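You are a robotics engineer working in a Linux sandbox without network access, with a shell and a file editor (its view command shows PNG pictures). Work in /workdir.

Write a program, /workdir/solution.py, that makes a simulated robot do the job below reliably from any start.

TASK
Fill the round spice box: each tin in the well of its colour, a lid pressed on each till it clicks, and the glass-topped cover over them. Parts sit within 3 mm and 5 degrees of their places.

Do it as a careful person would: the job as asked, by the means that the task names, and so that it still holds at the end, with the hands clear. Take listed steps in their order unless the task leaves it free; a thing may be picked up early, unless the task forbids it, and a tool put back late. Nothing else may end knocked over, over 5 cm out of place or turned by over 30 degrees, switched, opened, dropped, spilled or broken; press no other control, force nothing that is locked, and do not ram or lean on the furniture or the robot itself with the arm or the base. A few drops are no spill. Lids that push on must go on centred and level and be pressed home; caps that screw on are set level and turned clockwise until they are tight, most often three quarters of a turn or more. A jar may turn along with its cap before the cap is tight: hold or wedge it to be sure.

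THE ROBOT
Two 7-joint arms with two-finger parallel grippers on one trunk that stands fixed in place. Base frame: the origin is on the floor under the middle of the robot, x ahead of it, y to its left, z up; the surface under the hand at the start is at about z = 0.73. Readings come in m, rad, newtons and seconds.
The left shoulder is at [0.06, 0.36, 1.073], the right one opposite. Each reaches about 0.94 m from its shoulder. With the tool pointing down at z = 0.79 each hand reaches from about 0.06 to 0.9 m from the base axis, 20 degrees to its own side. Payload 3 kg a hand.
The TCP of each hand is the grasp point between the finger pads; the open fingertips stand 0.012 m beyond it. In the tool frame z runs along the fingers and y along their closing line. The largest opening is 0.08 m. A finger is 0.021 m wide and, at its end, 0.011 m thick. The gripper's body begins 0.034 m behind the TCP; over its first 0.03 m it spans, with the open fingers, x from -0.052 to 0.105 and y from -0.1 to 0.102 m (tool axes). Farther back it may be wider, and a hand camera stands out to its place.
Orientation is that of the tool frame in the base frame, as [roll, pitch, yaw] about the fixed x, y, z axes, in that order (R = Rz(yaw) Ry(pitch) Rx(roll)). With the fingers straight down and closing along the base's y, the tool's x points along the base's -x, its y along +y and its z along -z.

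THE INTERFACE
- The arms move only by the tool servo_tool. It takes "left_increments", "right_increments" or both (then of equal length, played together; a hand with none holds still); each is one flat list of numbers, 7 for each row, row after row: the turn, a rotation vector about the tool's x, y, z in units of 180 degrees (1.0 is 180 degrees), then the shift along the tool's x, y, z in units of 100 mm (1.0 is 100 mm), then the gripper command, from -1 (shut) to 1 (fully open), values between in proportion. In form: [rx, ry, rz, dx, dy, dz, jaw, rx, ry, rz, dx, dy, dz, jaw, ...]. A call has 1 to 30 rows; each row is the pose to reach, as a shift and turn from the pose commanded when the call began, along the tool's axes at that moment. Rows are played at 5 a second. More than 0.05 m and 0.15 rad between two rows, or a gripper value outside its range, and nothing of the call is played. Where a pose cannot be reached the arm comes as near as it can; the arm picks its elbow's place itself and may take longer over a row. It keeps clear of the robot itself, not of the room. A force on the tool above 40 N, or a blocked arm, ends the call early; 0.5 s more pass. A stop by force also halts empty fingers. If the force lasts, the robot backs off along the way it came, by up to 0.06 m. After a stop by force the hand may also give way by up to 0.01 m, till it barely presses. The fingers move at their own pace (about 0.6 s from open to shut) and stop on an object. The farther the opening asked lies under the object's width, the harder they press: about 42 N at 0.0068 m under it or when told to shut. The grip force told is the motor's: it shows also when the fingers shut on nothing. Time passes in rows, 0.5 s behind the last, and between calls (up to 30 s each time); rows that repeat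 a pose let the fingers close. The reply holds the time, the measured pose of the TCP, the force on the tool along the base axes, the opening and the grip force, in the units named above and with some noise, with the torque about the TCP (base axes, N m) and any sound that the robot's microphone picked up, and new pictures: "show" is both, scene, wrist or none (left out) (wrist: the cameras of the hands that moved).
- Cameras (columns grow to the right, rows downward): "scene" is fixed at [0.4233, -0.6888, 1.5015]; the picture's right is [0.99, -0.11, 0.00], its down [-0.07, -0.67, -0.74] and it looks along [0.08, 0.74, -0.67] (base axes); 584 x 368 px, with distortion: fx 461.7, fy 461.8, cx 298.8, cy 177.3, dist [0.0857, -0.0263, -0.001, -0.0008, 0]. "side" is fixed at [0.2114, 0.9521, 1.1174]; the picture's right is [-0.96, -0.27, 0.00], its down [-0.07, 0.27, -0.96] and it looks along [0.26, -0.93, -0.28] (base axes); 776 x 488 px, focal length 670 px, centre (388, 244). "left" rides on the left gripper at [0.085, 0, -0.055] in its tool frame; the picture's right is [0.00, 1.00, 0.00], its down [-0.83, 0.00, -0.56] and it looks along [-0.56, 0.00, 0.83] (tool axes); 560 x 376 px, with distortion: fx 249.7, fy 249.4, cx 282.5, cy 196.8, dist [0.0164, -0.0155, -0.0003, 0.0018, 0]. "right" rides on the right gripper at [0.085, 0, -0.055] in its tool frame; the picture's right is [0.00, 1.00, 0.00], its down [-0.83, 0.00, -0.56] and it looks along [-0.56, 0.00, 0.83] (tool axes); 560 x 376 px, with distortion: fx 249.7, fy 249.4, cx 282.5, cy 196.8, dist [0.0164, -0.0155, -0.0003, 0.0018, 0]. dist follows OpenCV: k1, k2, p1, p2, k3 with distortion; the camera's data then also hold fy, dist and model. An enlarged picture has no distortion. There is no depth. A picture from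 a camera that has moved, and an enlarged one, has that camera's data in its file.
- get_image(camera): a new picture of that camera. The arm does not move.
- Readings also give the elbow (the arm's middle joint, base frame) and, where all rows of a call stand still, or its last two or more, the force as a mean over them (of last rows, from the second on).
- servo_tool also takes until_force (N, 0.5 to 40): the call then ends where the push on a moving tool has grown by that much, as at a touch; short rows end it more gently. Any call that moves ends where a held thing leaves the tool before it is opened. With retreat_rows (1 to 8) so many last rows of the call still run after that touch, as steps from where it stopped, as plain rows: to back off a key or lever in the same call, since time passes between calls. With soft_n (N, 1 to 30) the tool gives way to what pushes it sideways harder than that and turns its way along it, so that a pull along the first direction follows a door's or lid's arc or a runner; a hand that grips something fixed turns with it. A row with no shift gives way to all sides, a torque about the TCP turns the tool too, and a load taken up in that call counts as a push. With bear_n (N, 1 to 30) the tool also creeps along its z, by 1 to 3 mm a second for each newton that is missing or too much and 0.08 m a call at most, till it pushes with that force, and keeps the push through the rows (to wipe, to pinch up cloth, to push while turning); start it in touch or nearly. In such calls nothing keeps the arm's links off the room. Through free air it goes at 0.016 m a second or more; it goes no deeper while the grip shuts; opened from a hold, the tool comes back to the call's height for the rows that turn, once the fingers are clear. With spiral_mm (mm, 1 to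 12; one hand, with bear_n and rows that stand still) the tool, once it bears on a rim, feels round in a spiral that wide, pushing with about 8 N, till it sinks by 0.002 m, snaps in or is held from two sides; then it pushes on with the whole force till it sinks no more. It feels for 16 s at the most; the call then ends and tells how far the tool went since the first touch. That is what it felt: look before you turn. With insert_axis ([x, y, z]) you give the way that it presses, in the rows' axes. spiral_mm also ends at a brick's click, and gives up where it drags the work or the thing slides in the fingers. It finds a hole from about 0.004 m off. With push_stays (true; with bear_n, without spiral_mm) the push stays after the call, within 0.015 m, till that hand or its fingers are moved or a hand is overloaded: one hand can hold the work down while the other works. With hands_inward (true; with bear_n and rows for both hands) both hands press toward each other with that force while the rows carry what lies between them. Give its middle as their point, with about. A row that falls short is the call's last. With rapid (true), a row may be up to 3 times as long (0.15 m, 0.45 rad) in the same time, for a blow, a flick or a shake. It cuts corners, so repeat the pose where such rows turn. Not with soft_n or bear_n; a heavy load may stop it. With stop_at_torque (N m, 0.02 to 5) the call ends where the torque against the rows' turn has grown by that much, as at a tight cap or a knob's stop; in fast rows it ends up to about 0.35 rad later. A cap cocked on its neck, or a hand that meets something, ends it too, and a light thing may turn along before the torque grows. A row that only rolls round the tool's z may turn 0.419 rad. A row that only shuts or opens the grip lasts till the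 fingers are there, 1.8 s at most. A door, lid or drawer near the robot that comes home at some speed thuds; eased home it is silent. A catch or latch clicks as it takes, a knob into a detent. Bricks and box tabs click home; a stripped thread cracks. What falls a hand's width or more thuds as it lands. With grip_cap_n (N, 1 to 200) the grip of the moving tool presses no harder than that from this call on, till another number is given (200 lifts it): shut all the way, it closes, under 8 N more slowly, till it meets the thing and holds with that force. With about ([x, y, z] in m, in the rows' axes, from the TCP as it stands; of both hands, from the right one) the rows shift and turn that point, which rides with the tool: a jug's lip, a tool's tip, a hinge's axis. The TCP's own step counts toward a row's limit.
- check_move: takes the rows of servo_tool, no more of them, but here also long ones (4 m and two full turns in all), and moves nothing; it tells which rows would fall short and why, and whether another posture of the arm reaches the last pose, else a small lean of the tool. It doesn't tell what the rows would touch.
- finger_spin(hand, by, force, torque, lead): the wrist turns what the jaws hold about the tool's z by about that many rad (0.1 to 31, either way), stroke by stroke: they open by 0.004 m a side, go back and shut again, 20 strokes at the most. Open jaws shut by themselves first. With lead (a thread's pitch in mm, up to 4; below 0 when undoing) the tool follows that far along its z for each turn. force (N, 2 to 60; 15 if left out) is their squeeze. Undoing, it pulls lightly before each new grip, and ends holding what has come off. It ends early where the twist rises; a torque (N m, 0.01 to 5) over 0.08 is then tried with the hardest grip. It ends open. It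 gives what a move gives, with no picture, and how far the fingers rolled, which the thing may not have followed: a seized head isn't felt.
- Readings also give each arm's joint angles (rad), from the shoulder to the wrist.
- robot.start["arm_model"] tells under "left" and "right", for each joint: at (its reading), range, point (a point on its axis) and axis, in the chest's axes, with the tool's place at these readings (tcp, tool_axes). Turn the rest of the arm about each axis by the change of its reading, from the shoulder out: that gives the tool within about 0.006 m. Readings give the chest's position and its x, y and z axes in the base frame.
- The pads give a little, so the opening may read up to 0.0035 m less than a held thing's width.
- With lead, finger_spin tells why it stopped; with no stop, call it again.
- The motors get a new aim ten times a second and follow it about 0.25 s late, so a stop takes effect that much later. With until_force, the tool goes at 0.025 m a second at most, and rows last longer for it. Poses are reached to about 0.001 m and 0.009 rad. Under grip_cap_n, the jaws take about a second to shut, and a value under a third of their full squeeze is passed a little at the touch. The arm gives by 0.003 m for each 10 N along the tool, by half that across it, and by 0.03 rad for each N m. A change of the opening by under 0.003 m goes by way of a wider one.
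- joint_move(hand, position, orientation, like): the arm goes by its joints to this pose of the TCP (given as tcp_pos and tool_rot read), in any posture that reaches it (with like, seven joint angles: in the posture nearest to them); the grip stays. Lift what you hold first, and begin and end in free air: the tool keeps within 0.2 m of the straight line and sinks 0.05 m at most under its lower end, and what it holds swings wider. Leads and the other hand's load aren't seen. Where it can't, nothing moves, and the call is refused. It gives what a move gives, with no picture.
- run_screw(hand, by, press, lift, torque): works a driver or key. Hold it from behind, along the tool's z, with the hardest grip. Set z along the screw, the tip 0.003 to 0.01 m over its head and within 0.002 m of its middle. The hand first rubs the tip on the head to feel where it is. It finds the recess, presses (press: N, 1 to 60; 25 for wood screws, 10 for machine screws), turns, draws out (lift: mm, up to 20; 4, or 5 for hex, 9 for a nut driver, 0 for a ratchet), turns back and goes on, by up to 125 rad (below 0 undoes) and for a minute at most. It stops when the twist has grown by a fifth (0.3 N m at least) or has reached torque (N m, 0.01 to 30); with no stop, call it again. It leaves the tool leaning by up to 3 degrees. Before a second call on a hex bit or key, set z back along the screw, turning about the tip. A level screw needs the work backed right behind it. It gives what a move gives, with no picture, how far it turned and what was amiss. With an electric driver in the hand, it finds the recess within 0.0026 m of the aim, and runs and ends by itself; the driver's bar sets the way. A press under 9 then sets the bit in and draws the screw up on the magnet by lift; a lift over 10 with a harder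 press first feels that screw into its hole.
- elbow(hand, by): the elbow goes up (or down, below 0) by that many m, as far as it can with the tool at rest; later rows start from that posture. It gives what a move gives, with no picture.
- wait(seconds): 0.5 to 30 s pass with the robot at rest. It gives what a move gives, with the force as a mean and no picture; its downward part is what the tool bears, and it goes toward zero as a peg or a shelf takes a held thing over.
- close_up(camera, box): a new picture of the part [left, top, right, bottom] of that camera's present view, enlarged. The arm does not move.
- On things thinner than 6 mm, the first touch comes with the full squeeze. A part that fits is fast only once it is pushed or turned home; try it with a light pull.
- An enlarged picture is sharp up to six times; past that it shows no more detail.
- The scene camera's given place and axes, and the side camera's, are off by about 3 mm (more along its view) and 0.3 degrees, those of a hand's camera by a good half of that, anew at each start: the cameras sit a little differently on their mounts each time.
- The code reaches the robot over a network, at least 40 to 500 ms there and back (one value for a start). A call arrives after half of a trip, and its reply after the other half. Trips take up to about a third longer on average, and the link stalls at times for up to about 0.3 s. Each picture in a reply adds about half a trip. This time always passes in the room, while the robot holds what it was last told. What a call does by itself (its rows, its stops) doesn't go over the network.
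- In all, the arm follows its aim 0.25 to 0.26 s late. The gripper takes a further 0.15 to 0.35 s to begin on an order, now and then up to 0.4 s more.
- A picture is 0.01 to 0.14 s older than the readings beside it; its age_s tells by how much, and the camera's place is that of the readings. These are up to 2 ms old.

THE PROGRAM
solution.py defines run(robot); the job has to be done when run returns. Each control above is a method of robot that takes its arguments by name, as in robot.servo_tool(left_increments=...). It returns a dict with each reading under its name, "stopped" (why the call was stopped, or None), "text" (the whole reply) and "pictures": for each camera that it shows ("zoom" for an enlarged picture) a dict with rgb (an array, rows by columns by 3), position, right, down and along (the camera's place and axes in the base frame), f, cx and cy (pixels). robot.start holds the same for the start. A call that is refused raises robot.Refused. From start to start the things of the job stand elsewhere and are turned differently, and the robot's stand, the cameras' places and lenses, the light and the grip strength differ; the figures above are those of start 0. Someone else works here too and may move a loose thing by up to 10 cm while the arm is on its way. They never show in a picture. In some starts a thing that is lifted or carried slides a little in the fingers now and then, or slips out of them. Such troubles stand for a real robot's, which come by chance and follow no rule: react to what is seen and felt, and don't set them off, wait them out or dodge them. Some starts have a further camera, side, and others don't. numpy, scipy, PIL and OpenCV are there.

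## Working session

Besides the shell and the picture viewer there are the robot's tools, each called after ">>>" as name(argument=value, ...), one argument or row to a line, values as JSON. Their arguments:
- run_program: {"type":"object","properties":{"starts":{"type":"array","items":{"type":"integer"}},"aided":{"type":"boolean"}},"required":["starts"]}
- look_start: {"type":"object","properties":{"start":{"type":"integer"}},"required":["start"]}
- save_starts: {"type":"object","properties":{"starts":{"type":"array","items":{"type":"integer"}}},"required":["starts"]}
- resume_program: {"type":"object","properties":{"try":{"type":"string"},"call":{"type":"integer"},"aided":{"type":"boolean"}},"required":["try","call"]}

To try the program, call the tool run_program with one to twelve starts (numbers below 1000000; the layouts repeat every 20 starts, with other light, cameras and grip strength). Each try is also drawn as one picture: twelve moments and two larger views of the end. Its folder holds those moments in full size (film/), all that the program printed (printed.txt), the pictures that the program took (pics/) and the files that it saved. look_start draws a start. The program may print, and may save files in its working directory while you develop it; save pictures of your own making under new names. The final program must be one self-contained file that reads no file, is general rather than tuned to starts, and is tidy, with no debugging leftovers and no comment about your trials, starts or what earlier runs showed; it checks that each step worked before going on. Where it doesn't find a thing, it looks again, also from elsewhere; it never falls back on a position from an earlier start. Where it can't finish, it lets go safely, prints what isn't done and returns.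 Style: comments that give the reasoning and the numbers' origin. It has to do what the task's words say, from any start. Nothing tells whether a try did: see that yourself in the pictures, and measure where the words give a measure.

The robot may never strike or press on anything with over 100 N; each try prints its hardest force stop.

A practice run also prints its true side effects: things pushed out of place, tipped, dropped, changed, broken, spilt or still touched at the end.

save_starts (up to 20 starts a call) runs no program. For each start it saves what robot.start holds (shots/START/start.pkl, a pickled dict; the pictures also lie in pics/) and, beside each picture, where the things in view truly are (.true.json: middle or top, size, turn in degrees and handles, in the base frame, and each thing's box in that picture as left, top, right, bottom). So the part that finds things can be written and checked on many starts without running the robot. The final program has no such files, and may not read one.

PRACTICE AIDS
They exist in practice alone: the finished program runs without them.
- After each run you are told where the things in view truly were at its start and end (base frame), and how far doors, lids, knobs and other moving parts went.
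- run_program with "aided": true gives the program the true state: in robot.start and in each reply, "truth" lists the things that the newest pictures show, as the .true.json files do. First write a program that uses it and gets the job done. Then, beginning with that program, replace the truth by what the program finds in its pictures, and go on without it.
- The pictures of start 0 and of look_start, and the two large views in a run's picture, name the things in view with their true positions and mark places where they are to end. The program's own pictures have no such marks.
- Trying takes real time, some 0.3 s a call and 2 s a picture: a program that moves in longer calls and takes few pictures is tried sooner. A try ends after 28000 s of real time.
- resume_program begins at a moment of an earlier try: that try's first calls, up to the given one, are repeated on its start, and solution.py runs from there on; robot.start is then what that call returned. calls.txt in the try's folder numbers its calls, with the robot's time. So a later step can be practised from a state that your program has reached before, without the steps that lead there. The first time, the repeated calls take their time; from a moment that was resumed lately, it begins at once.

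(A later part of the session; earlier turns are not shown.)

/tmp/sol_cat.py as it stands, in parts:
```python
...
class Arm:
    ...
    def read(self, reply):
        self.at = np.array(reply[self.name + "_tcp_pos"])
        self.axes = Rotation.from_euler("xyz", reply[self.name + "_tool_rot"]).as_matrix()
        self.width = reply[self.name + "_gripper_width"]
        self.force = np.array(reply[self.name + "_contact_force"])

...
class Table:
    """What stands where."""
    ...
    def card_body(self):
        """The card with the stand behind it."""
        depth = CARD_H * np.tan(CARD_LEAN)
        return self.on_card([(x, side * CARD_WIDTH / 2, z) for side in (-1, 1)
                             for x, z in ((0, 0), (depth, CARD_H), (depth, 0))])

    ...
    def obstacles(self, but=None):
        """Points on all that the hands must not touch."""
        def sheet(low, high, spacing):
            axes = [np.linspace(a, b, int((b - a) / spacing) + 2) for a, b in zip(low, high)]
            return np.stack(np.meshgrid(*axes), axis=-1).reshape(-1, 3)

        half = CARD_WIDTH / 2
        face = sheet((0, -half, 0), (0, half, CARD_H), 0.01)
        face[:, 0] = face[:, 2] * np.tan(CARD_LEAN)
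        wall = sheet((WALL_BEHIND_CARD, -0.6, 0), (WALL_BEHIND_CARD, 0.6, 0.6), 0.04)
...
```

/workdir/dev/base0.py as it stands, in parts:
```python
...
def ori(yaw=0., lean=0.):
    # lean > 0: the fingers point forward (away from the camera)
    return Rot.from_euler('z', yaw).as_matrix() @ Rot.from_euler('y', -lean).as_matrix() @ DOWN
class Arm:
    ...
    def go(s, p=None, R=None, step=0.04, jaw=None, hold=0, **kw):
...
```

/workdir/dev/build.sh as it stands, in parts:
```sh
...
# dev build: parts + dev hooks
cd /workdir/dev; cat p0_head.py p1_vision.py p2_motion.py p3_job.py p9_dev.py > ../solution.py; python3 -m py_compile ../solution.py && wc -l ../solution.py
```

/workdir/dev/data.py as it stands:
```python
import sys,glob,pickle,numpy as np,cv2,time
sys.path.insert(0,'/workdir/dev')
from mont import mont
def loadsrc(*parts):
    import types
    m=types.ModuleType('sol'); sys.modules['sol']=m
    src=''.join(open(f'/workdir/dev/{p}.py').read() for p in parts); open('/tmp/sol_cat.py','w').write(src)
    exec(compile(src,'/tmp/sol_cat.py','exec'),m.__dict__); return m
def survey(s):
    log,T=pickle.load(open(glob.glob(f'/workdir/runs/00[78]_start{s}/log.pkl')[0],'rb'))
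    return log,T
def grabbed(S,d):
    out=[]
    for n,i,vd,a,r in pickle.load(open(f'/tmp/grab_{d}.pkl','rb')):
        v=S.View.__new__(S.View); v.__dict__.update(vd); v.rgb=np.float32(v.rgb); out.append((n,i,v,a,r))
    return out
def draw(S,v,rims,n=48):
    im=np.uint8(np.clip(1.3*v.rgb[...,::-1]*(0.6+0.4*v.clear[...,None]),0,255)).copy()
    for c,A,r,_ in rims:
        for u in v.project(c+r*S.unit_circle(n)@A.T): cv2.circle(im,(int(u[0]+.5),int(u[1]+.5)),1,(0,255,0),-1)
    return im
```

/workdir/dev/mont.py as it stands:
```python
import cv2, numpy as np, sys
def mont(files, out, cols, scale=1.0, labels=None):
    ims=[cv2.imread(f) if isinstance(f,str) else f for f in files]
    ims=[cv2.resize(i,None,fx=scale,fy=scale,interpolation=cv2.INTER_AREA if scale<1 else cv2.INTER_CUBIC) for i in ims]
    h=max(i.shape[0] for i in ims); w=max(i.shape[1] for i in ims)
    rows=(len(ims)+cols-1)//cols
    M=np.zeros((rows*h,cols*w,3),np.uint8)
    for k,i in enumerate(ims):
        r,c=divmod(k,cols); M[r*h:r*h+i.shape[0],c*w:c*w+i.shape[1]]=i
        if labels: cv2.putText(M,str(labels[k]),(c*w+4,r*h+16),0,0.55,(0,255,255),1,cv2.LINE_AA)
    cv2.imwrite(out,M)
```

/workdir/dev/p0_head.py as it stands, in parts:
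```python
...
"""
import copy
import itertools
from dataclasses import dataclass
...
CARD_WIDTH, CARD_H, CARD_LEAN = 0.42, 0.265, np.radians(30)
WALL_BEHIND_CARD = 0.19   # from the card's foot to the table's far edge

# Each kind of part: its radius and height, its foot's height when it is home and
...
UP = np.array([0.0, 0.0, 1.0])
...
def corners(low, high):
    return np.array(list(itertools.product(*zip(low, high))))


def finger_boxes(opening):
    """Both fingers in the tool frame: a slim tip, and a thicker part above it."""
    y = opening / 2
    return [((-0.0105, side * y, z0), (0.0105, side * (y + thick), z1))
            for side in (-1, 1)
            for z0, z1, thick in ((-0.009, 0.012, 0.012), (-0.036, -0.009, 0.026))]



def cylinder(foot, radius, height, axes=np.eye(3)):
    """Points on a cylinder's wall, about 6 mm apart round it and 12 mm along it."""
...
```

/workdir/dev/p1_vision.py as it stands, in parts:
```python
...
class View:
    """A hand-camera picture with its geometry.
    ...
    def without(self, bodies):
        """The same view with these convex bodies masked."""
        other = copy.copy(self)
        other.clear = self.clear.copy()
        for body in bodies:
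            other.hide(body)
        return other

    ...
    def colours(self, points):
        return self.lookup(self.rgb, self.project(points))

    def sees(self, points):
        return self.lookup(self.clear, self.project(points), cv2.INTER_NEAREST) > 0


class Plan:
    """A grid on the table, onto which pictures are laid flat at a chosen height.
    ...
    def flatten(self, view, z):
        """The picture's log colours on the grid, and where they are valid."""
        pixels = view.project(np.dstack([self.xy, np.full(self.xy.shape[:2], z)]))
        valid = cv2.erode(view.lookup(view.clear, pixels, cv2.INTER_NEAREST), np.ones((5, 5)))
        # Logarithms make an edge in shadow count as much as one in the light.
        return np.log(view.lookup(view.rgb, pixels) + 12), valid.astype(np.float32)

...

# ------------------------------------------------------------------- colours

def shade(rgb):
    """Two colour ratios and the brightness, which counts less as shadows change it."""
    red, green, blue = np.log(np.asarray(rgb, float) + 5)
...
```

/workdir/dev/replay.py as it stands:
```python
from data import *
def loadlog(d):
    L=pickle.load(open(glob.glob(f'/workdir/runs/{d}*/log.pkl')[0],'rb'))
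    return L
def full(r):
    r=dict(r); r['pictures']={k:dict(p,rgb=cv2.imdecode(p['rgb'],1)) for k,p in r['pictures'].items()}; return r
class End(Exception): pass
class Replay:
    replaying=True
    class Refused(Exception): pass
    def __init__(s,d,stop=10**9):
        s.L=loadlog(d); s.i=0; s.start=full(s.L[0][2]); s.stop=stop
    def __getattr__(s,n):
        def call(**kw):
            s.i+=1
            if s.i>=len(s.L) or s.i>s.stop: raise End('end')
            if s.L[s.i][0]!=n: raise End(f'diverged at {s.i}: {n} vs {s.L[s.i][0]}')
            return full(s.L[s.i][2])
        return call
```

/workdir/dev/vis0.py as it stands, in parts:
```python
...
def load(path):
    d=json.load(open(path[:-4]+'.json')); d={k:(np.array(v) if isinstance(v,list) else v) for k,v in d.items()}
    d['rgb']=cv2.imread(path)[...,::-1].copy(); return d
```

>>> run_program(
  starts=[15],
)

```text
start 15: the program ran to its end; ended at 39 s after 20 calls; force stops 0; side effects: none; picture: runs/013_start15/film.png
truly, at the start (base frame, m): round spice block middle [0.467, 0.071, 0.745], turned -89.0 degrees; green cardamom tin middle [0.46, 0.24, 0.752], turned 80.0 degrees; red cloves tin middle [0.619, 0.345, 0.752], turned -82.0 degrees; yellow ginger tin middle [0.38, 0.355, 0.752], turned -131.0 degrees; blue cinnamon tin middle [0.54, 0.256, 0.752], turned -172.0 degrees; white pepper tin middle [0.369, 0.236, 0.752], turned -86.0 degrees; purple fennel tin middle [0.782, 0.311, 0.752], turned 102.0 degrees; black nutmeg tin middle [0.518, 0.341, 0.752], turned -60.0 degrees; glass-topped cover middle [0.454, -0.171, 0.768], turned -89.0 degrees; window lid middle [0.622, 0.272, 0.736], turned 73.0 degrees; window lid middle [0.625, 0.178, 0.736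], turned 73.0 degrees; window lid middle [0.626, 0.08, 0.736], turned 102.0 degrees; window lid middle [0.622, 0.002, 0.736], turned 98.0 degrees; window lid middle [0.628, -0.072, 0.736], turned 81.0 degrees; window lid middle [0.625, -0.178, 0.736], turned -36.0 degrees; window lid middle [0.762, -0.258, 0.736], turned 25.0 degrees
truly, at the end (base frame, m): round spice block middle [0.467, 0.071, 0.745], turned -89.0 degrees; green cardamom tin middle [0.46, 0.24, 0.752], turned 80.0 degrees; red cloves tin middle [0.619, 0.345, 0.752], turned -82.0 degrees; yellow ginger tin middle [0.38, 0.355, 0.752], turned -131.0 degrees; blue cinnamon tin middle [0.54, 0.256, 0.752], turned -172.0 degrees; white pepper tin middle [0.369, 0.236, 0.752], turned -86.0 degrees; purple fennel tin middle [0.782, 0.311, 0.752], turned 102.0 degrees; black nutmeg tin middle [0.518, 0.341, 0.752], turned -60.0 degrees; glass-topped cover middle [0.454, -0.171, 0.768], turned -89.0 degrees; window lid middle [0.622, 0.272, 0.736], turned 73.0 degrees; window lid middle [0.625, 0.178, 0.736], turned 73.0 degrees; window lid middle [0.626, 0.08, 0.736], turned 102.0 degrees; window lid middle [0.622, 0.002, 0.736], turned 98.0 degrees; window lid middle [0.628, -0.072, 0.736], turned 81.0 degrees; window lid middle [0.625, -0.178, 0.736], turned -36.0 degrees; window lid middle [0.762, -0.258, 0.736], turned 25.0 degrees
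  stopped: stopped in row 9 (left hand): the force on the tool changed by as much as was asked; the commanded pose now lies on the row's line, as far along as the tool got
lean 0 [0.8446 0.3998 0.8806] [-1.   0.1 -0.2] True
  stopped: stopped in row 11 (left hand): the force on the tool changed by as much as was asked; the commanded pose now lies on the row's line, as far along as the tool got
lean 0.1 [0.8519 0.4001 0.8803] [-0.1 -0.3  0.6] True
  stopped: stopped in row 12 (left hand): the force on the tool changed by as much as was asked; the commanded pose now lies on the row's line, as far along as the tool got
lean 0.2 [0.8579 0.3995 0.8795] [-2.6 -1.  -0.5] True
  stopped: stopped in row 13 (left hand): the force on the tool changed by as much as was asked; the commanded pose now lies on the row's line, as far along as the tool got
lean 0.35 [0.8662 0.4013 0.879 ] [0.1 0.8 0.6] True
  stopped: stopped in row 11 (left hand): the force on the tool changed by as much as was asked; the commanded pose now lies on the row's line, as far along as the tool got
yaw -45 [0.8069 0.3993 0.8804] [-0.3  0.  -0.1] True
  stopped: stopped in row 9 (left hand): the force on the tool changed by as much as was asked; the commanded pose now lies on the row's line, as far along as the tool got
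yaw -70 [0.7951 0.4005 0.8803] [-1.6  0.3  0.6] True
```

```bash
cd /workdir/dev; cat > t13.py <<'E'
from data import *
S=loadsrc('p0_head','p1_vision','p2_motion','p3_job','p9_dev')
M=pickle.load(open('mounts.pkl','rb')); C=pickle.load(open('cards.pkl','rb'))
for s in range(21,41):
    log,T=survey(s); c=C[s]; out=[]
    for l in log:
        if l[0]!='s2': continue
        p=l[4]; 
        if p['rgb'].ndim!=3: p=dict(p,rgb=cv2.imdecode(p['rgb'],1))
        v=S.View(p,M[(s,l[1])][0],0.08); side=1 if l[1]=='left' else -1
        xs=np.arange(0.15,0.30,0.001); ys=c[1]+side*np.arange(0.25,0.33,0.004)
        P=np.stack(np.broadcast_arrays(c[0]+xs[:,None],ys[None],0.73),-1)
        im=np.log(v.colours(P)+5); ok=v.sees(P); q=np.median(im[...,0]-im[...,2],1); g=-np.gradient(cv2.GaussianBlur(q[:,None],(0,0),2)[:,0]); g[ok.mean(1)<.6]=0
        out.append((round(xs[g.argmax()],3),round(float(g.max()),3)))
    L=[t['centre'] for t in T if t['name']=='window lid']
    print(s%20,np.round(c,3),out)
E
python3 t13.py
```

```text
1 [ 0.706 -0.038  0.   ] [(np.float64(0.188), 0.047), (np.float64(0.188), 0.044)]
2 [0.696 0.048 0.044] [(np.float64(0.2), 0.045), (np.float64(0.199), 0.052)]
3 [ 0.64  -0.006 -0.026] [(np.float64(0.205), 0.046), (np.float64(0.204), 0.047)]
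4 [ 0.648 -0.14   0.044] [(np.float64(0.197), 0.049), (np.float64(0.198), 0.008)]
5 [ 0.734 -0.002  0.017] [(np.float64(0.211), 0.049), (np.float64(0.21), 0.052)]
6 [ 0.646 -0.054  0.   ] [(np.float64(0.198), 0.045), (np.float64(0.198), 0.049)]
7 [ 0.646 -0.048 -0.009] [(np.float64(0.2), 0.046), (np.float64(0.198), 0.044)]
8 [ 0.79  -0.08  -0.017] [(np.float64(0.204), 0.049), (np.float64(0.203), 0.04)]
9 [ 0.75   0.052 -0.017] [(np.float64(0.195), 0.047), (np.float64(0.194), 0.053)]
10 [ 0.64  -0.068  0.017] [(np.float64(0.205), 0.054), (np.float64(0.204), 0.047)]
11 [ 0.704  0.064 -0.017] [(np.float64(0.192), 0.049), (np.float64(0.191), 0.048)]
12 [0.796 0.016 0.   ] [(np.float64(0.201), 0.049), (np.float64(0.2), 0.048)]
13 [0.696 0.012 0.017] [(np.float64(0.2), 0.045), (np.float64(0.198), 0.055)]
14 [0.742 0.032 0.017] [(np.float64(0.204), 0.047), (np.float64(0.204), 0.048)]
15 [0.678 0.038 0.   ] [(np.float64(0.215), 0.045), (np.float64(0.214), 0.055)]
16 [ 0.652 -0.024  0.   ] [(np.float64(0.194), 0.046), (np.float64(0.194), 0.041)]
17 [ 0.64  -0.034  0.009] [(np.float64(0.204), 0.046), (np.float64(0.205), 0.047)]
18 [0.744 0.068 0.   ] [(np.float64(0.202), 0.053), (np.float64(0.201), 0.058)]
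19 [ 0.7   -0.124  0.   ] [(np.float64(0.195), 0.051), (np.float64(0.195), 0.049)]
0 [ 0.696  0.044 -0.009] [(np.float64(0.199), 0.043), (np.float64(0.197), 0.051)]
```

```bash
cd /workdir; cat dev/base0.py > solution.py; cat >> solution.py <<'E'
def run(robot):
    A=Arm(robot,'left'); A.jaw=0; c=A.p.copy(); R=ori(np.radians(-30)); out=[]
    import builtins,io,contextlib
    with contextlib.redirect_stdout(io.StringIO()):
        A.go(c+[0,0,0.005],R,hold=1)
        for dx in np.arange(-2.4,1.7,0.8):
            for dy in np.arange(-1.6,2.5,0.8):
                p=c+np.array([dx,dy,0])/1000
                A.go(p+[0,0,0.005],R,hold=1)
                A.go(p+[0,0,0.002],R,hold=1); pre=A.p.copy()
                r=A.go(p+[0,0,-0.005],R,step=0.002,until_force=3,hold=1)
                out.append((dx,dy,*((pre-c)*1000)[:2],*((A.p-c)*1000),bool(r['stopped']),*A.force))
                A.go(A.cp+[0,0,0.006],R)
    np.savetxt('map.txt',out,fmt='%.2f')
    robot.get_image(camera='left')
E
```

```text
(no output)
```

>>> resume_program(
  try="011_start52",
  call=91,
)

```text
start 52: the program ran to its end; ended at 336 s after 146 calls; force stops 0; side effects: sp ginger is still touched; picture: runs/014_start52/film.png
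truly, at the start (base frame, m): round spice block middle [0.574, 0.063, 0.745], turned -87.0 degrees; green cardamom tin middle [0.554, 0.229, 0.752], turned 143.0 degrees; red cloves tin middle [0.876, 0.284, 0.752], turned -159.0 degrees; yellow ginger tin middle [0.437, 0.354, 0.752], turned -68.0 degrees; blue cinnamon tin middle [0.637, 0.248, 0.752], turned -161.0 degrees; white pepper tin middle [0.482, 0.23, 0.752], turned -86.0 degrees; purple fennel tin middle [0.546, 0.337, 0.752], turned 138.0 degrees; black nutmeg tin middle [0.712, 0.372, 0.752], turned 138.0 degrees; glass-topped cover middle [0.564, -0.173, 0.768], turned 0.0 degrees; window lid middle [0.779, 0.284, 0.736], turned 29.0 degrees; window lid middle [0.737, 0.16, 0.736], turned 79.0 degrees; window lid middle [0.73, 0.088, 0.736], turned 90.0 degrees; window lid middle [0.739, -0.031, 0.736], turned 102.0 degrees; window lid middle [0.729, -0.133, 0.736], turned 137.0 degrees; window lid middle [0.848, -0.263, 0.736], turned 113.0 degrees; window lid middle [0.724, -0.229, 0.736], turned 78.0 degrees
truly, at the end (base frame, m): round spice block middle [0.574, 0.063, 0.745], turned -87.0 degrees; green cardamom tin middle [0.573, 0.063, 0.764], turned 143.0 degrees; red cloves tin middle [0.876, 0.284, 0.752], turned -159.0 degrees; yellow ginger tin middle [0.636, 0.034, 0.788], turned -98.0 degrees; blue cinnamon tin middle [0.631, 0.101, 0.764], turned -161.0 degrees; white pepper tin middle [0.482, 0.23, 0.752], turned -86.0 degrees; purple fennel tin middle [0.546, 0.337, 0.752], turned 138.0 degrees; black nutmeg tin middle [0.712, 0.372, 0.752], turned 138.0 degrees; glass-topped cover middle [0.564, -0.173, 0.768], turned 0.0 degrees; window lid middle [0.779, 0.284, 0.736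], turned 29.0 degrees; window lid middle [0.737, 0.16, 0.736], turned 79.0 degrees; window lid middle [0.73, 0.088, 0.736], turned 90.0 degrees; window lid middle [0.739, -0.031, 0.736], turned 102.0 degrees; window lid middle [0.729, -0.133, 0.736], turned 137.0 degrees; window lid middle [0.848, -0.263, 0.736], turned 113.0 degrees; window lid middle [0.724, -0.229, 0.736], turned 78.0 degrees
```

```bash
cd /workdir/runs/014_start52; echo "dx dy | pre x y | end x y z | stopped F"; cat map.txt
```

```text
dx dy | pre x y | end x y z | stopped F
-2.40 -1.60 -1.70 -2.50 -1.60 -2.50 1.90 1.00 -0.90 0.20 -0.30
-2.40 -0.80 -3.70 0.30 -3.00 -0.10 0.90 1.00 1.10 0.30 0.40
-2.40 0.00 -2.50 0.50 -2.10 0.30 -4.40 0.00 1.40 0.30 -0.90
-2.40 0.80 -2.80 1.40 -2.00 0.90 -4.30 0.00 0.60 0.10 0.30
-2.40 1.60 -2.40 1.70 -2.00 1.20 -4.70 0.00 0.70 1.30 -1.60
-2.40 2.40 -2.20 2.10 -1.70 1.70 -0.10 1.00 1.60 -2.20 -2.40
-1.60 -1.60 -1.90 -0.90 -1.70 -0.80 0.10 1.00 1.50 0.20 0.70
-1.60 -0.80 -2.90 -0.30 -1.80 0.30 -0.10 1.00 0.00 1.40 1.30
-1.60 0.00 -2.00 -0.70 -1.20 -0.60 -0.10 1.00 0.70 -0.10 0.00
-1.60 0.80 -1.60 0.00 -1.60 0.30 -0.70 1.00 0.80 0.90 -1.40
-1.60 1.60 -2.10 1.50 -1.70 1.30 -4.70 0.00 1.00 -0.60 -1.30
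-1.60 2.40 -1.40 1.50 -1.80 1.70 -4.00 1.00 0.50 -0.40 -0.50
-0.80 -1.60 -1.20 -1.50 -1.20 -1.30 0.60 1.00 1.40 0.80 0.30
-0.80 -0.80 0.20 -1.70 0.20 -1.20 1.30 1.00 -0.40 1.00 1.00
-0.80 0.00 -1.30 -0.40 -1.00 0.20 -0.70 1.00 0.10 0.60 -0.30
-0.80 0.80 -1.10 0.10 -1.70 0.40 -4.60 0.00 -0.20 -1.10 -0.40
-0.80 1.60 -1.50 1.70 -1.50 1.80 -4.70 0.00 -0.40 0.30 -0.60
-0.80 2.40 -0.60 2.30 -0.70 1.60 -0.80 1.00 -0.80 -0.80 -0.40
0.00 -1.60 -0.60 -1.00 -0.70 -0.60 0.10 1.00 -0.70 -0.20 0.60
0.00 -0.80 0.40 -1.30 0.20 -1.40 1.20 1.00 -0.20 0.00 -0.80
0.00 0.00 0.50 0.10 0.40 0.20 0.50 1.00 -1.60 0.20 -0.20
0.00 0.80 -0.90 1.00 -1.00 1.00 -5.10 0.00 0.80 -0.70 -0.50
0.00 1.60 -0.40 1.70 -0.80 1.20 -4.60 0.00 -0.50 -0.30 -0.90
0.00 2.40 -0.60 2.80 -0.70 2.00 0.20 1.00 -0.30 -0.40 0.10
0.80 -1.60 0.80 -1.40 0.70 -1.20 1.50 1.00 0.30 0.20 -0.40
0.80 -0.80 1.60 -0.70 1.60 -0.60 1.70 1.00 -0.40 0.10 -0.50
0.80 0.00 -0.20 0.20 0.00 0.20 0.10 1.00 0.00 -0.40 -0.20
0.80 0.80 1.00 0.30 0.70 0.30 0.80 1.00 -0.30 0.20 -1.20
0.80 1.60 0.30 1.50 0.30 1.70 0.50 1.00 -0.50 -0.60 0.10
0.80 2.40 1.20 2.10 1.20 1.90 1.40 1.00 -0.10 -0.40 -1.30
1.60 -1.60 2.10 -1.60 2.20 -1.20 2.00 1.00 0.00 1.20 0.30
1.60 -0.80 1.60 -0.90 1.40 -0.80 1.90 1.00 0.00 -0.50 -0.30
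1.60 0.00 1.70 -0.10 1.40 0.30 1.40 1.00 -0.50 0.10 0.30
1.60 0.80 1.40 0.30 1.30 0.40 1.40 1.00 -1.20 0.40 0.10
1.60 1.60 2.30 1.60 2.50 1.50 2.10 1.00 0.10 -0.60 -0.30
1.60 2.40 1.60 2.60 1.60 2.10 1.50 1.00 0.30 0.50 0.30
```

```bash
cd /workdir; cat dev/base0.py > solution.py; cat >> solution.py <<'E'
def run(robot):
    import io,contextlib
    A=Arm(robot,'left'); A.jaw=0; c=A.p+[-0.0015,0.00105,0]; R=ori(np.radians(-30)); out=[]
    with contextlib.redirect_stdout(io.StringIO()):
        A.go(c+[0,0,0.006],R,hold=1)
        for mode in ('soft','bear','plain'):
          for dx,dy in ((0,0),(1.7,-1),(-1.7,1),(1,1.7),(-1,-1.7),(2.5,0),(0,0)):
                p=c+np.array([dx,dy,0])/1000
                A.go(p+[0,0,0.008],R,hold=1)
                A.go(p+[0,0,0.003],R,hold=1); pre=A.p.copy(); t0=A.r['time']
                try:
                    if mode=='soft': r=A.go(p+[0,0,-0.010],R,step=0.001,until_force=10,soft_n=1,hold=1)
                    elif mode=='plain': r=A.go(p+[0,0,-0.010],R,step=0.001,until_force=10,hold=1)
                    else: r=A.go(p+[0,0,0.003],R,bear_n=5,soft_n=1,hold=7)
                except robot.Refused as e:
                    out.append(f'{mode} refused {e}'); break
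                out.append(f"{mode} {dx} {dy} pre {((pre-c)*1000).round(1)} end {((A.p-c)*1000).round(1)} rot {np.degrees(Rot.from_matrix(R.T@A.R).as_rotvec()).round(1)} F {A.force} t {r['time']-t0:.1f} | {r['text'].split(chr(10))[-1][:150] if 'chest' not in r['text'].split(chr(10))[-1] else ''}")
                A.cp,A.cR=A.p.copy(),A.R.copy()
                A.go(np.array([*A.p[:2],c[2]+0.008]),R,step=0.01)
    open('map.txt','w').write('\n'.join(out))
    robot.get_image(camera='left')
E
```

```text
(no output)
```

>>> resume_program(
  try="011_start52",
  call=91,
)

```text
start 52: the program ran to its end; ended at 306 s after 86 calls; force stops 0; side effects: sp ginger is still touched; picture: runs/015_start52/film.png
truly, at the start (base frame, m): round spice block middle [0.574, 0.063, 0.745], turned -87.0 degrees; green cardamom tin middle [0.554, 0.229, 0.752], turned 143.0 degrees; red cloves tin middle [0.876, 0.284, 0.752], turned -159.0 degrees; yellow ginger tin middle [0.437, 0.354, 0.752], turned -68.0 degrees; blue cinnamon tin middle [0.637, 0.248, 0.752], turned -161.0 degrees; white pepper tin middle [0.482, 0.23, 0.752], turned -86.0 degrees; purple fennel tin middle [0.546, 0.337, 0.752], turned 138.0 degrees; black nutmeg tin middle [0.712, 0.372, 0.752], turned 138.0 degrees; glass-topped cover middle [0.564, -0.173, 0.768], turned 0.0 degrees; window lid middle [0.779, 0.284, 0.736], turned 29.0 degrees; window lid middle [0.737, 0.16, 0.736], turned 79.0 degrees; window lid middle [0.73, 0.088, 0.736], turned 90.0 degrees; window lid middle [0.739, -0.031, 0.736], turned 102.0 degrees; window lid middle [0.729, -0.133, 0.736], turned 137.0 degrees; window lid middle [0.848, -0.263, 0.736], turned 113.0 degrees; window lid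 middle [0.724, -0.229, 0.736], turned 78.0 degrees
truly, at the end (base frame, m): round spice block middle [0.573, 0.064, 0.745], turned -87.0 degrees; green cardamom tin middle [0.573, 0.063, 0.764], turned 142.0 degrees; red cloves tin middle [0.876, 0.284, 0.752], turned -159.0 degrees; yellow ginger tin middle [0.633, 0.034, 0.787], turned -97.0 degrees; blue cinnamon tin middle [0.631, 0.101, 0.764], turned -161.0 degrees; white pepper tin middle [0.482, 0.23, 0.752], turned -86.0 degrees; purple fennel tin middle [0.546, 0.337, 0.752], turned 138.0 degrees; black nutmeg tin middle [0.712, 0.372, 0.752], turned 138.0 degrees; glass-topped cover middle [0.564, -0.173, 0.768], turned 0.0 degrees; window lid middle [0.779, 0.284, 0.736], turned 29.0 degrees; window lid middle [0.737, 0.16, 0.736], turned 79.0 degrees; window lid middle [0.73, 0.088, 0.736], turned 90.0 degrees; window lid middle [0.739, -0.031, 0.736], turned 102.0 degrees; window lid middle [0.729, -0.133, 0.736], turned 137.0 degrees; window lid middle [0.848, -0.263, 0.736], turned 113.0 degrees; window lid middle [0.724, -0.229, 0.736], turned 78.0 degrees
```

```bash
cd /workdir/runs/015_start52; cat map.txt
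```

```text
soft 0 0 pre [ 0.3 -0.8  2.8] end [  0.3  -0.7 -10.3] rot [ 0.2  0.1 -0. ] F [ 1.4 -0.5  0.3] t 3.7 | 
soft 1.7 -1 pre [ 1.6 -1.3  3.8] end [ 1.5 -1.2 -0.1] rot [-0.2 -0.   0.1] F [-1.7  0.   0.7] t 2.6 | stopped in row 10 (left hand): the force on the tool changed by as much as was asked; the commanded pose now lies on the row's line, as far along as t
soft -1.7 1 pre [-1.7  1.5  2.7] end [  0.3  -0.2 -10.8] rot [-0.2 -0.2 -0. ] F [ 0.7 -0.1 -0.4] t 3.7 | 
soft 1 1.7 pre [0.9 2.2 3.5] end [ 0.8  0.5 -9.8] rot [ 0.2 -0.  -0. ] F [-0.7  0.5 -1. ] t 3.7 | 
soft -1 -1.7 pre [-1.1 -1.   2.9] end [  0.2  -0.5 -10.2] rot [ 0.1 -0.1 -0. ] F [ 0.  -0.8  0.2] t 3.7 | 
soft 2.5 0 pre [ 1.7 -0.7  3.1] end [  1.7  -0.4 -10. ] rot [-0.2  0.2  0. ] F [ 0.4  0.6 -0.9] t 3.7 | 
soft 0 0 pre [-0.1  0.1  3.3] end [ 0.4  0.2 -9.7] rot [-0.  -0.2 -0. ] F [ 0.   0.5 -0.5] t 3.7 | 
bear 0 0 pre [-1.1  0.5  3. ] end [  0.2   0.  -10.1] rot [-0.  -0.3 -0. ] F [ 1.5 -0.1  0.5] t 2.3 | 
bear 1.7 -1 pre [ 2.  -1.3  2.8] end [ 0.4 -0.7 -7.4] rot [ 0.3  0.4 -0. ] F [-0.6  0.  -0.3] t 2.3 | 
bear -1.7 1 pre [-2.1  1.7  2.2] end [-1.7  1.3  1.4] rot [-0.1  0.2 -0. ] F [-0.9 -1.1  5.6] t 2.2 | 
bear 1 1.7 pre [0.9 2.5 1.6] end [1.1 2.3 1.5] rot [-0.4  0.2  0. ] F [ 0.  -0.5  4.2] t 2.3 | 
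bear -1 -1.7 pre [-1.2 -1.4  0.6] end [ 0.2 -0.4 -0.8] rot [ 0.3 -0.2  0. ] F [ 2.1 -0.8  3.6] t 2.3 | 
bear 2.5 0 pre [2.  0.4 0.4] end [  1.9  -0.2 -15.2] rot [ 0.3 -0.  -0. ] F [-0.3  0.  -0.1] t 2.4 | 
bear 0 0 pre [ 0.4 -0.4  2.6] end [  0.8  -0.6 -11.4] rot [-0.4  0.2  0. ] F [-0.2  0.  -1.4] t 2.3 | 
plain 0 0 pre [-0.4 -0.2  3.5] end [ 0.4 -0.3 -8.8] rot [ 0.3 -0.5 -0.1] F [ 4.2 -1.8  0.4] t 3.7 | 
plain 1.7 -1 pre [ 1.5 -0.7  1.5] end [  1.   -1.2 -10.3] rot [-0.2  0.1 -0. ] F [-0.3 -0.5 -0.7] t 3.7 | 
plain -1.7 1 pre [-1.8  0.9  2.6] end [-0.5  0.3  0.3] rot [-0.1  0.  -0. ] F [ 1.2 -2.9  1.1] t 2.7 | stopped in row 10 (left hand): the force on the tool changed by as much as was asked; the commanded pose now lies on the row's line, as far along as t
plain 1 1.7 pre [0.7 3.1 2.3] end [-0.   2.2  1.3] rot [ 0.3  0.2 -0.1] F [ 0.4 -1.4  1.2] t 2.6 | stopped in row 10 (left hand): the force on the tool changed by as much as was asked; the commanded pose now lies on the row's line, as far along as t
plain -1 -1.7 pre [-0.6 -0.2  2.2] end [ 1.5 -1.4 -8.9] rot [-0.3 -0.6 -0. ] F [ 5.6 -1.7  0.6] t 3.7 | 
plain 2.5 0 pre [-0.1  0.   0.7] end [  1.1  -0.5 -10.2] rot [ 0.2 -0.  -0. ] F [ 4.5 -3.3  1.7] t 3.7 | 
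plain 0 0 pre [-0.6  0.4  1.6] end [  0.1   0.2 -10.7] rot [ 0.   0.4 -0.1] F [ 2.1 -2.2  0.9] t 3.7 | 
```

```bash
cd /workdir/dev; python3 - <<'E'
from replay import *
L=loadlog('011_start44')
print(open('/workdir/runs/011_start44/notes.txt').read()[-900:])
for n in range(63,min(len(L),74)):
    r=L[n][2]; t=[l for l in r['text'].split('\n') if not l.startswith(('right','chest','left_m','left_c','left_f','left joints','time'))]
    print(n,L[n][0],len(L[n][1].get('left_increments',[]))//7,' | '.join(t)[:420])
for d in sorted(glob.glob('/workdir/runs/011*')):
    L=pickle.load(open(d+'/log.pkl','rb'))
    for n,(c,k,r) in enumerate(L):
        if r.get('stopped') and 'force on the tool changed' not in r['stopped']:
            h='left' if 'left_increments' in k else 'right'; print(d[-2:],n,r['stopped'][:120],r[h+'_tcp_pos'],L[n-1][2].get(h+'_tcp_pos'))
E
```

```text
[0.60 1.00 1.20]
104 #50 grip tin blue [0.652 0.252] left [0.000 0.000] 32.42
107 #52 seen [0.16 -0.99]
107 #52 shade blue [0.03 0.07 0.03]
113 #55 gripped [-0.76 -0.56 -5.75] 44.60
118 #58 load [0.03 -0.10 -0.31] 0.16 0.96
118 #58 block fits 0.82 0.65
118 #58 block [-0.45 -0.12 -1.86]
120 #60   miss [-0.23 0.20] 
122 #61   miss [-0.43 0.30] 
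124 #62   press True False [-0.27 1.20 0.31] [-0.20 -0.20 0.70]
127 #65 grip tin yellow [0.277 0.222] left [0.000 0.000] 38.29
132 #67 seen [0.15 -0.58]
132 #67 shade yellow [-0.05 -0.03 0.14]
138 #70 gripped [-1.46 -0.47 -4.64] 44.50
139 #71 TROUBLE the left arm fell short
139 #72 TROUBLE the left arm fell short
140 #73 TROUBLE the left arm fell short
141 #74 TROUBLE the left arm fell short
142 #75 TROUBLE the left arm fell short
143 #76 TROUBLE the left arm fell short
143 #77 TROUBLE the left arm fell short
144 #78 TROUBLE the left arm fell short

63 servo_tool 1 left_tcp_pos: [0.4632, 0.0038, 0.78] | left_tool_rot: [3.136, 0.002, 3.14] | left_gripper_width: 0.0525 | left_joint angles: [0.609, 0.51, 0.101, 2.234, -0.138, 0.405, 0.822] | left_elbow: [0.2423, 0.2259, 1.3062]
64 servo_tool 4 left_tcp_pos: [0.4637, 0.0034, 0.8294] | left_tool_rot: [3.136, 0.002, 3.14] | left_gripper_width: 0.0525 | left_joint angles: [0.59, 0.389, 0.126, 2.257, -0.11, 0.503, 0.801] | left_elbow: [0.218, 0.2409, 1.3358]
65 check_move 2 every row is in reach
66 servo_tool 10 left_tcp_pos: [0.2768, 0.2203, 0.814] | left_tool_rot: [3.14, 0.002, 3.14] | left_gripper_width: 0.0574 | left_joint angles: [2.56, 0.618, -1.501, 3.007, 1.45, 0.62, -0.349] | left_elbow: [-0.0482, 0.1875, 1.3276]
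67 close_up 0 2.68 times; it has an f, cx and cy of its own
68 servo_tool 3 left_tcp_pos: [0.2771, 0.2212, 0.8052] | left_tool_rot: [3.14, 0.002, 3.14] | left_gripper_width: 0.0574 | left_joint angles: [2.485, 0.606, -1.422, 2.991, 1.499, 0.597, -0.389] | left_elbow: [-0.0406, 0.1791, 1.3269]
69 servo_tool 9 left_tcp_pos: [0.2752, 0.2224, 0.7691] | left_tool_rot: [3.14, 0.002, 3.14] | left_gripper_width: 0.0574 | left_joint angles: [2.246, 0.674, -1.134, 2.922, 1.724, 0.607, -0.545] | left_elbow: [-0.0207, 0.1375, 1.2967]
70 servo_tool 1 left_tcp_pos: [0.2751, 0.2223, 0.7692] | left_tool_rot: [3.139, 0.002, -3.137] | left_gripper_width: 0.0445 | left_joint angles: [2.246, 0.672, -1.134, 2.922, 1.723, 0.606, -0.539] | left_elbow: [-0.0207, 0.1375, 1.2967]
71 servo_tool 5 left_tcp_pos: [0.2757, 0.2227, 0.8146] | left_tool_rot: [3.139, 0.002, -3.137] | left_gripper_width: 0.0445 | left_joint angles: [2.573, 0.604, -1.515, 3.014, 1.442, 0.607, -0.342] | left_elbow: [-0.0495, 0.1902, 1.3272] | left hand out of reach, approached as far as the arm can: row 3 (row 3: the arm would meet the robot's body; short by 0.023 m and 0.0 rad)
72 servo_tool 4 left_tcp_pos: [0.2757, 0.2227, 0.8147] | left_tool_rot: [3.139, 0.002, -3.137] | left_gripper_width: 0.0445 | left_joint angles: [2.573, 0.604, -1.517, 3.014, 1.442, 0.607, -0.342] | left_elbow: [-0.0495, 0.1902, 1.3272] | left hand out of reach, approached as far as the arm can: row 1 (row 1: the arm would meet the robot's body; short by 0.018 m and 0.0 rad)
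73 servo_tool 4 left_tcp_pos: [0.2757, 0.2227, 0.8147] | left_tool_rot: [3.139, 0.002, -3.137] | left_gripper_width: 0.0445 | left_joint angles: [2.573, 0.604, -1.517, 3.014, 1.442, 0.607, -0.342] | left_elbow: [-0.0495, 0.1902, 1.3272] | left hand out of reach, approached as far as the arm can: row 1 (row 1: the arm would meet the robot's body; short by 0.018 m and 0.0 rad)
43 73 stopped in row 5 (left hand): the held thing left the tool; the commanded pose is now the measured one [0.3184, 0.2896, 0.8397] [0.3194, 0.2909, 0.768]
43 98 stopped in row 5 (left hand): the held thing left the tool; the commanded pose is now the measured one [0.3222, 0.2979, 0.8387] [0.3226, 0.2977, 0.7677]
59 72 stopped in row 5 (left hand): the held thing left the tool; the commanded pose is now the measured one [0.3822, 0.1873, 0.8393] [0.3828, 0.1887, 0.7695]
```

```bash
cd /workdir/dev; cat > t14.py <<'E'
from data import *
S=loadsrc('p0_head','p1_vision','p2_motion','p3_job','p9_dev')
M=pickle.load(open('mounts.pkl','rb')); C=pickle.load(open('cards.pkl','rb'))
ims=[];labs=[]
for s in (32,28,25,35,39,24):
    log,T=survey(s); c=C[s]
    plan=S.Plan((c[0]-0.5,c[1]-0.6),(c[0]+0.3,c[1]+0.55),0.002); acc=np.zeros(plan.xy.shape[:2]+(3,)); best=np.full(plan.xy.shape[:2],9.)
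    for l in log:
        if l[0] not in('s1','s2'): continue
        p=l[4]
        if p['rgb'].ndim!=3: p=dict(p,rgb=cv2.imdecode(p['rgb'],1))
        v=S.View(p,M[(s,l[1])][0],0.08); im,ok=plan.flatten(v,0.73); d=np.linalg.norm(plan.xy-v.at[:2],axis=2)+9*(1-ok)
        acc[d<best]=np.exp(im[d<best])-12; best=np.minimum(best,d)
    ims.append(np.uint8(np.clip(acc[::-1,::-1,::-1]*1.3,0,255)).copy()); labs.append(str(s%20))
mont(ims,'m0.png',3,1,labs)
E
python3 t14.py
```

```text
(no output)
```

View /workdir/dev/m0.png

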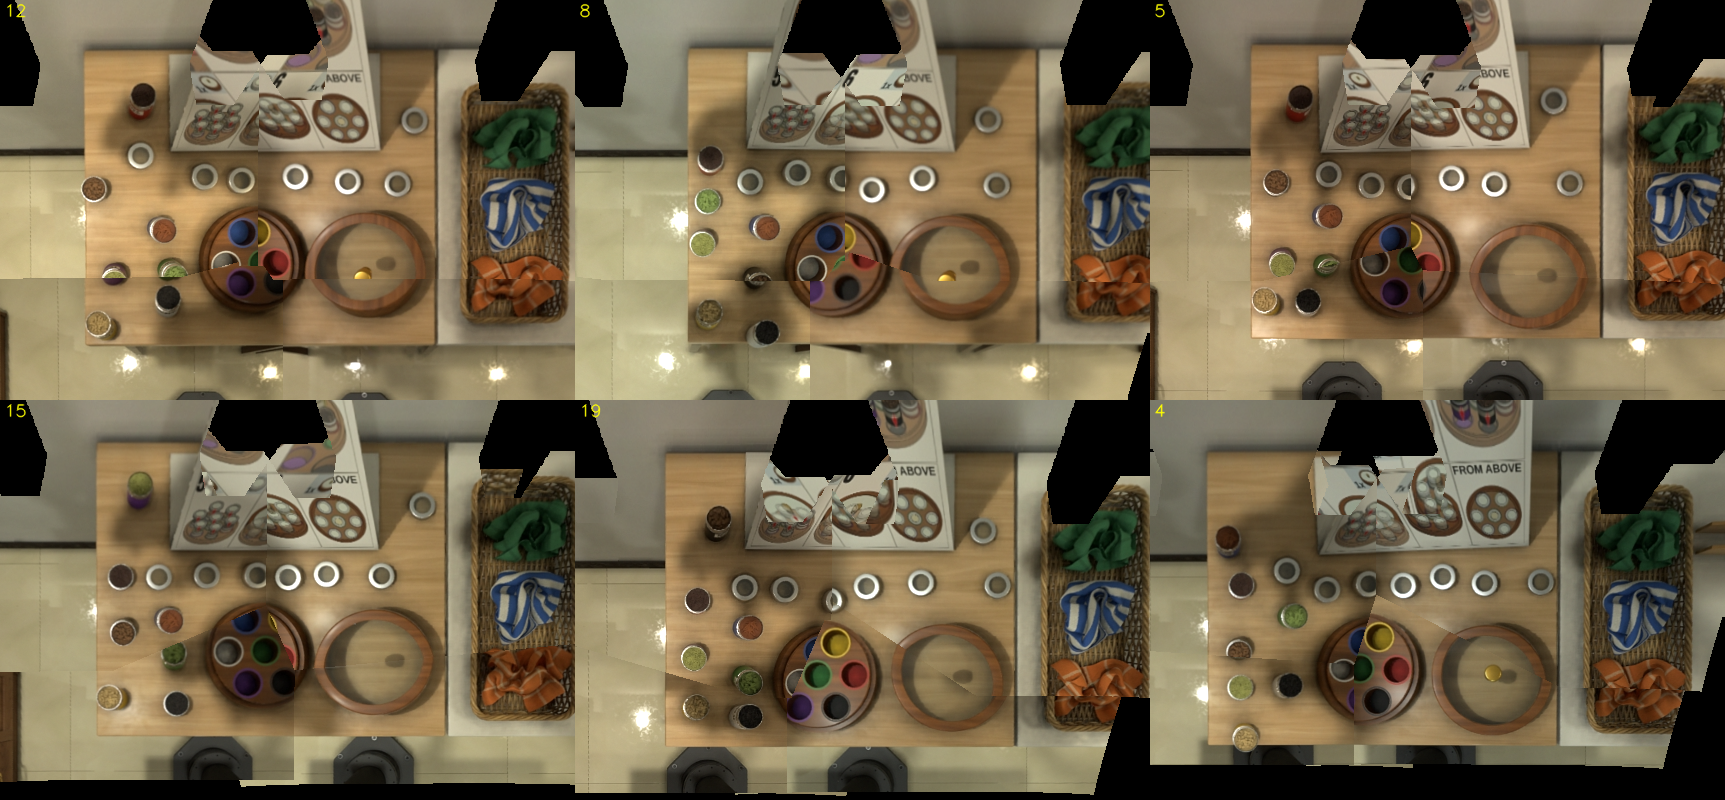

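```bash
cd /workdir/dev; mkdir -p old1; cp p*.py old1/; python3 - <<'E'
import re
def sub(f,a,b):
    s=open(f).read(); assert s.count(a)==1,(f,a,s.count(a)); open(f,'w').write(s.replace(a,b))
sub('p0_head.py','WALL_BEHIND_CARD = 0.19   # from the card\'s foot to the table\'s far edge\n','')
sub('p0_head.py','import copy\n','import contextlib\nimport copy\n')
sub('p0_head.py','''(-0.036, -0.009, 0.026))]



def''','''(-0.036, -0.009, 0.026))]


def''')
sub('p0_head.py','''def finger_boxes(''','''def sheet(low, high, spacing):
    """A grid of points between two corners."""
    axes = [np.linspace(a, b, int(np.ceil((b - a) / spacing)) + 1) for a, b in zip(low, high)]
    return np.stack(np.meshgrid(*axes), axis=-1).reshape(-1, 3)


def finger_boxes(''')
sub('p1_vision.py','''

# ------------------------------------------------------------------- colours
''','''

def table_edge(views, start, outward, beside):
    """The point, going outward from start, at which the table's wood gives way to grey.

    It is looked for on parallel lines at the distances in beside, to the left.
    """
    line = start + np.arange(0, 0.25, 0.001)[:, None] * outward
    points = line[:, None] + beside[:, None] * np.cross(UP, outward)
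    warmth = np.ma.hstack([np.ma.array(np.log(view.colours(points) + 5) @ (1, 0, -1), mask=~view.sees(points))
                           for view in views])
    warmth = np.ma.median(warmth, axis=1)
    # What no picture shows counts as lying beyond the edge.
    return line[np.argmax((warmth < (warmth[:20].mean() + warmth.min()) / 2).filled(True))]


# ------------------------------------------------------------------- colours
''')
E
cat > t15.py <<'E'
from data import *
S=loadsrc('p0_head','p1_vision','p2_motion','p3_job','p9_dev')
M=pickle.load(open('mounts.pkl','rb')); C=pickle.load(open('cards.pkl','rb')); E={}
for s in range(21,41):
    log,T=survey(s); c=C[s]; t=S.Table(); t.card=c; V=[]
    for l in log:
        if l[0]=='calib': continue
        p=l[4]
        if p['rgb'].ndim!=3: p=dict(p,rgb=cv2.imdecode(p['rgb'],1))
        V.append(S.View(p,M[(s,l[1])][0],0.08).without([t.card_body()]))
    o=np.array([c[0],c[1],0.73]); b=np.arange(0.24,0.31,0.004)
    far=S.table_edge(V,o+[0.12,0,0],np.array([1,0,0]),np.r_[b,-b])
    right=S.table_edge(V,o+[0,-0.24,0],np.array([0,-1,0]),np.arange(-0.3,0.15,0.01))
    E[s]=(far[0],right[1]); print(s%20,(far[0]-c[0]).round(3),(right[1]-c[1]).round(3),round(min(x['centre'][1] for x in T if 'lid' in x['name'])-right[1],3),end=' | ')
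pickle.dump(E,open('edges.pkl','wb'))
E
python3 t15.py
```

```text
1 0.188 -0.37 0.071 | 2 0.2 -0.357 0.08 | 3 0.205 -0.354 0.061 | 4 0.197 -0.271 0.041 | 5 0.212 -0.356 0.065 | 6 0.198 -0.356 0.051 | 7 0.2 -0.36 0.089 | 8 0.204 -0.377 0.083 | 9 0.195 -0.362 0.059 | 10 0.205 -0.342 0.065 | 11 0.191 -0.374 0.056 | 12 0.201 -0.326 0.047 | 13 0.2 -0.371 0.063 | 14 0.204 -0.341 0.067 | 15 0.215 -0.346 0.05 | 16 0.195 -0.385 0.086 | 17 0.204 -0.325 0.054 | 18 0.203 -0.378 0.083 | 19 0.195 -0.334 0.039 | 0 0.198 -0.353 0.056 | 
```

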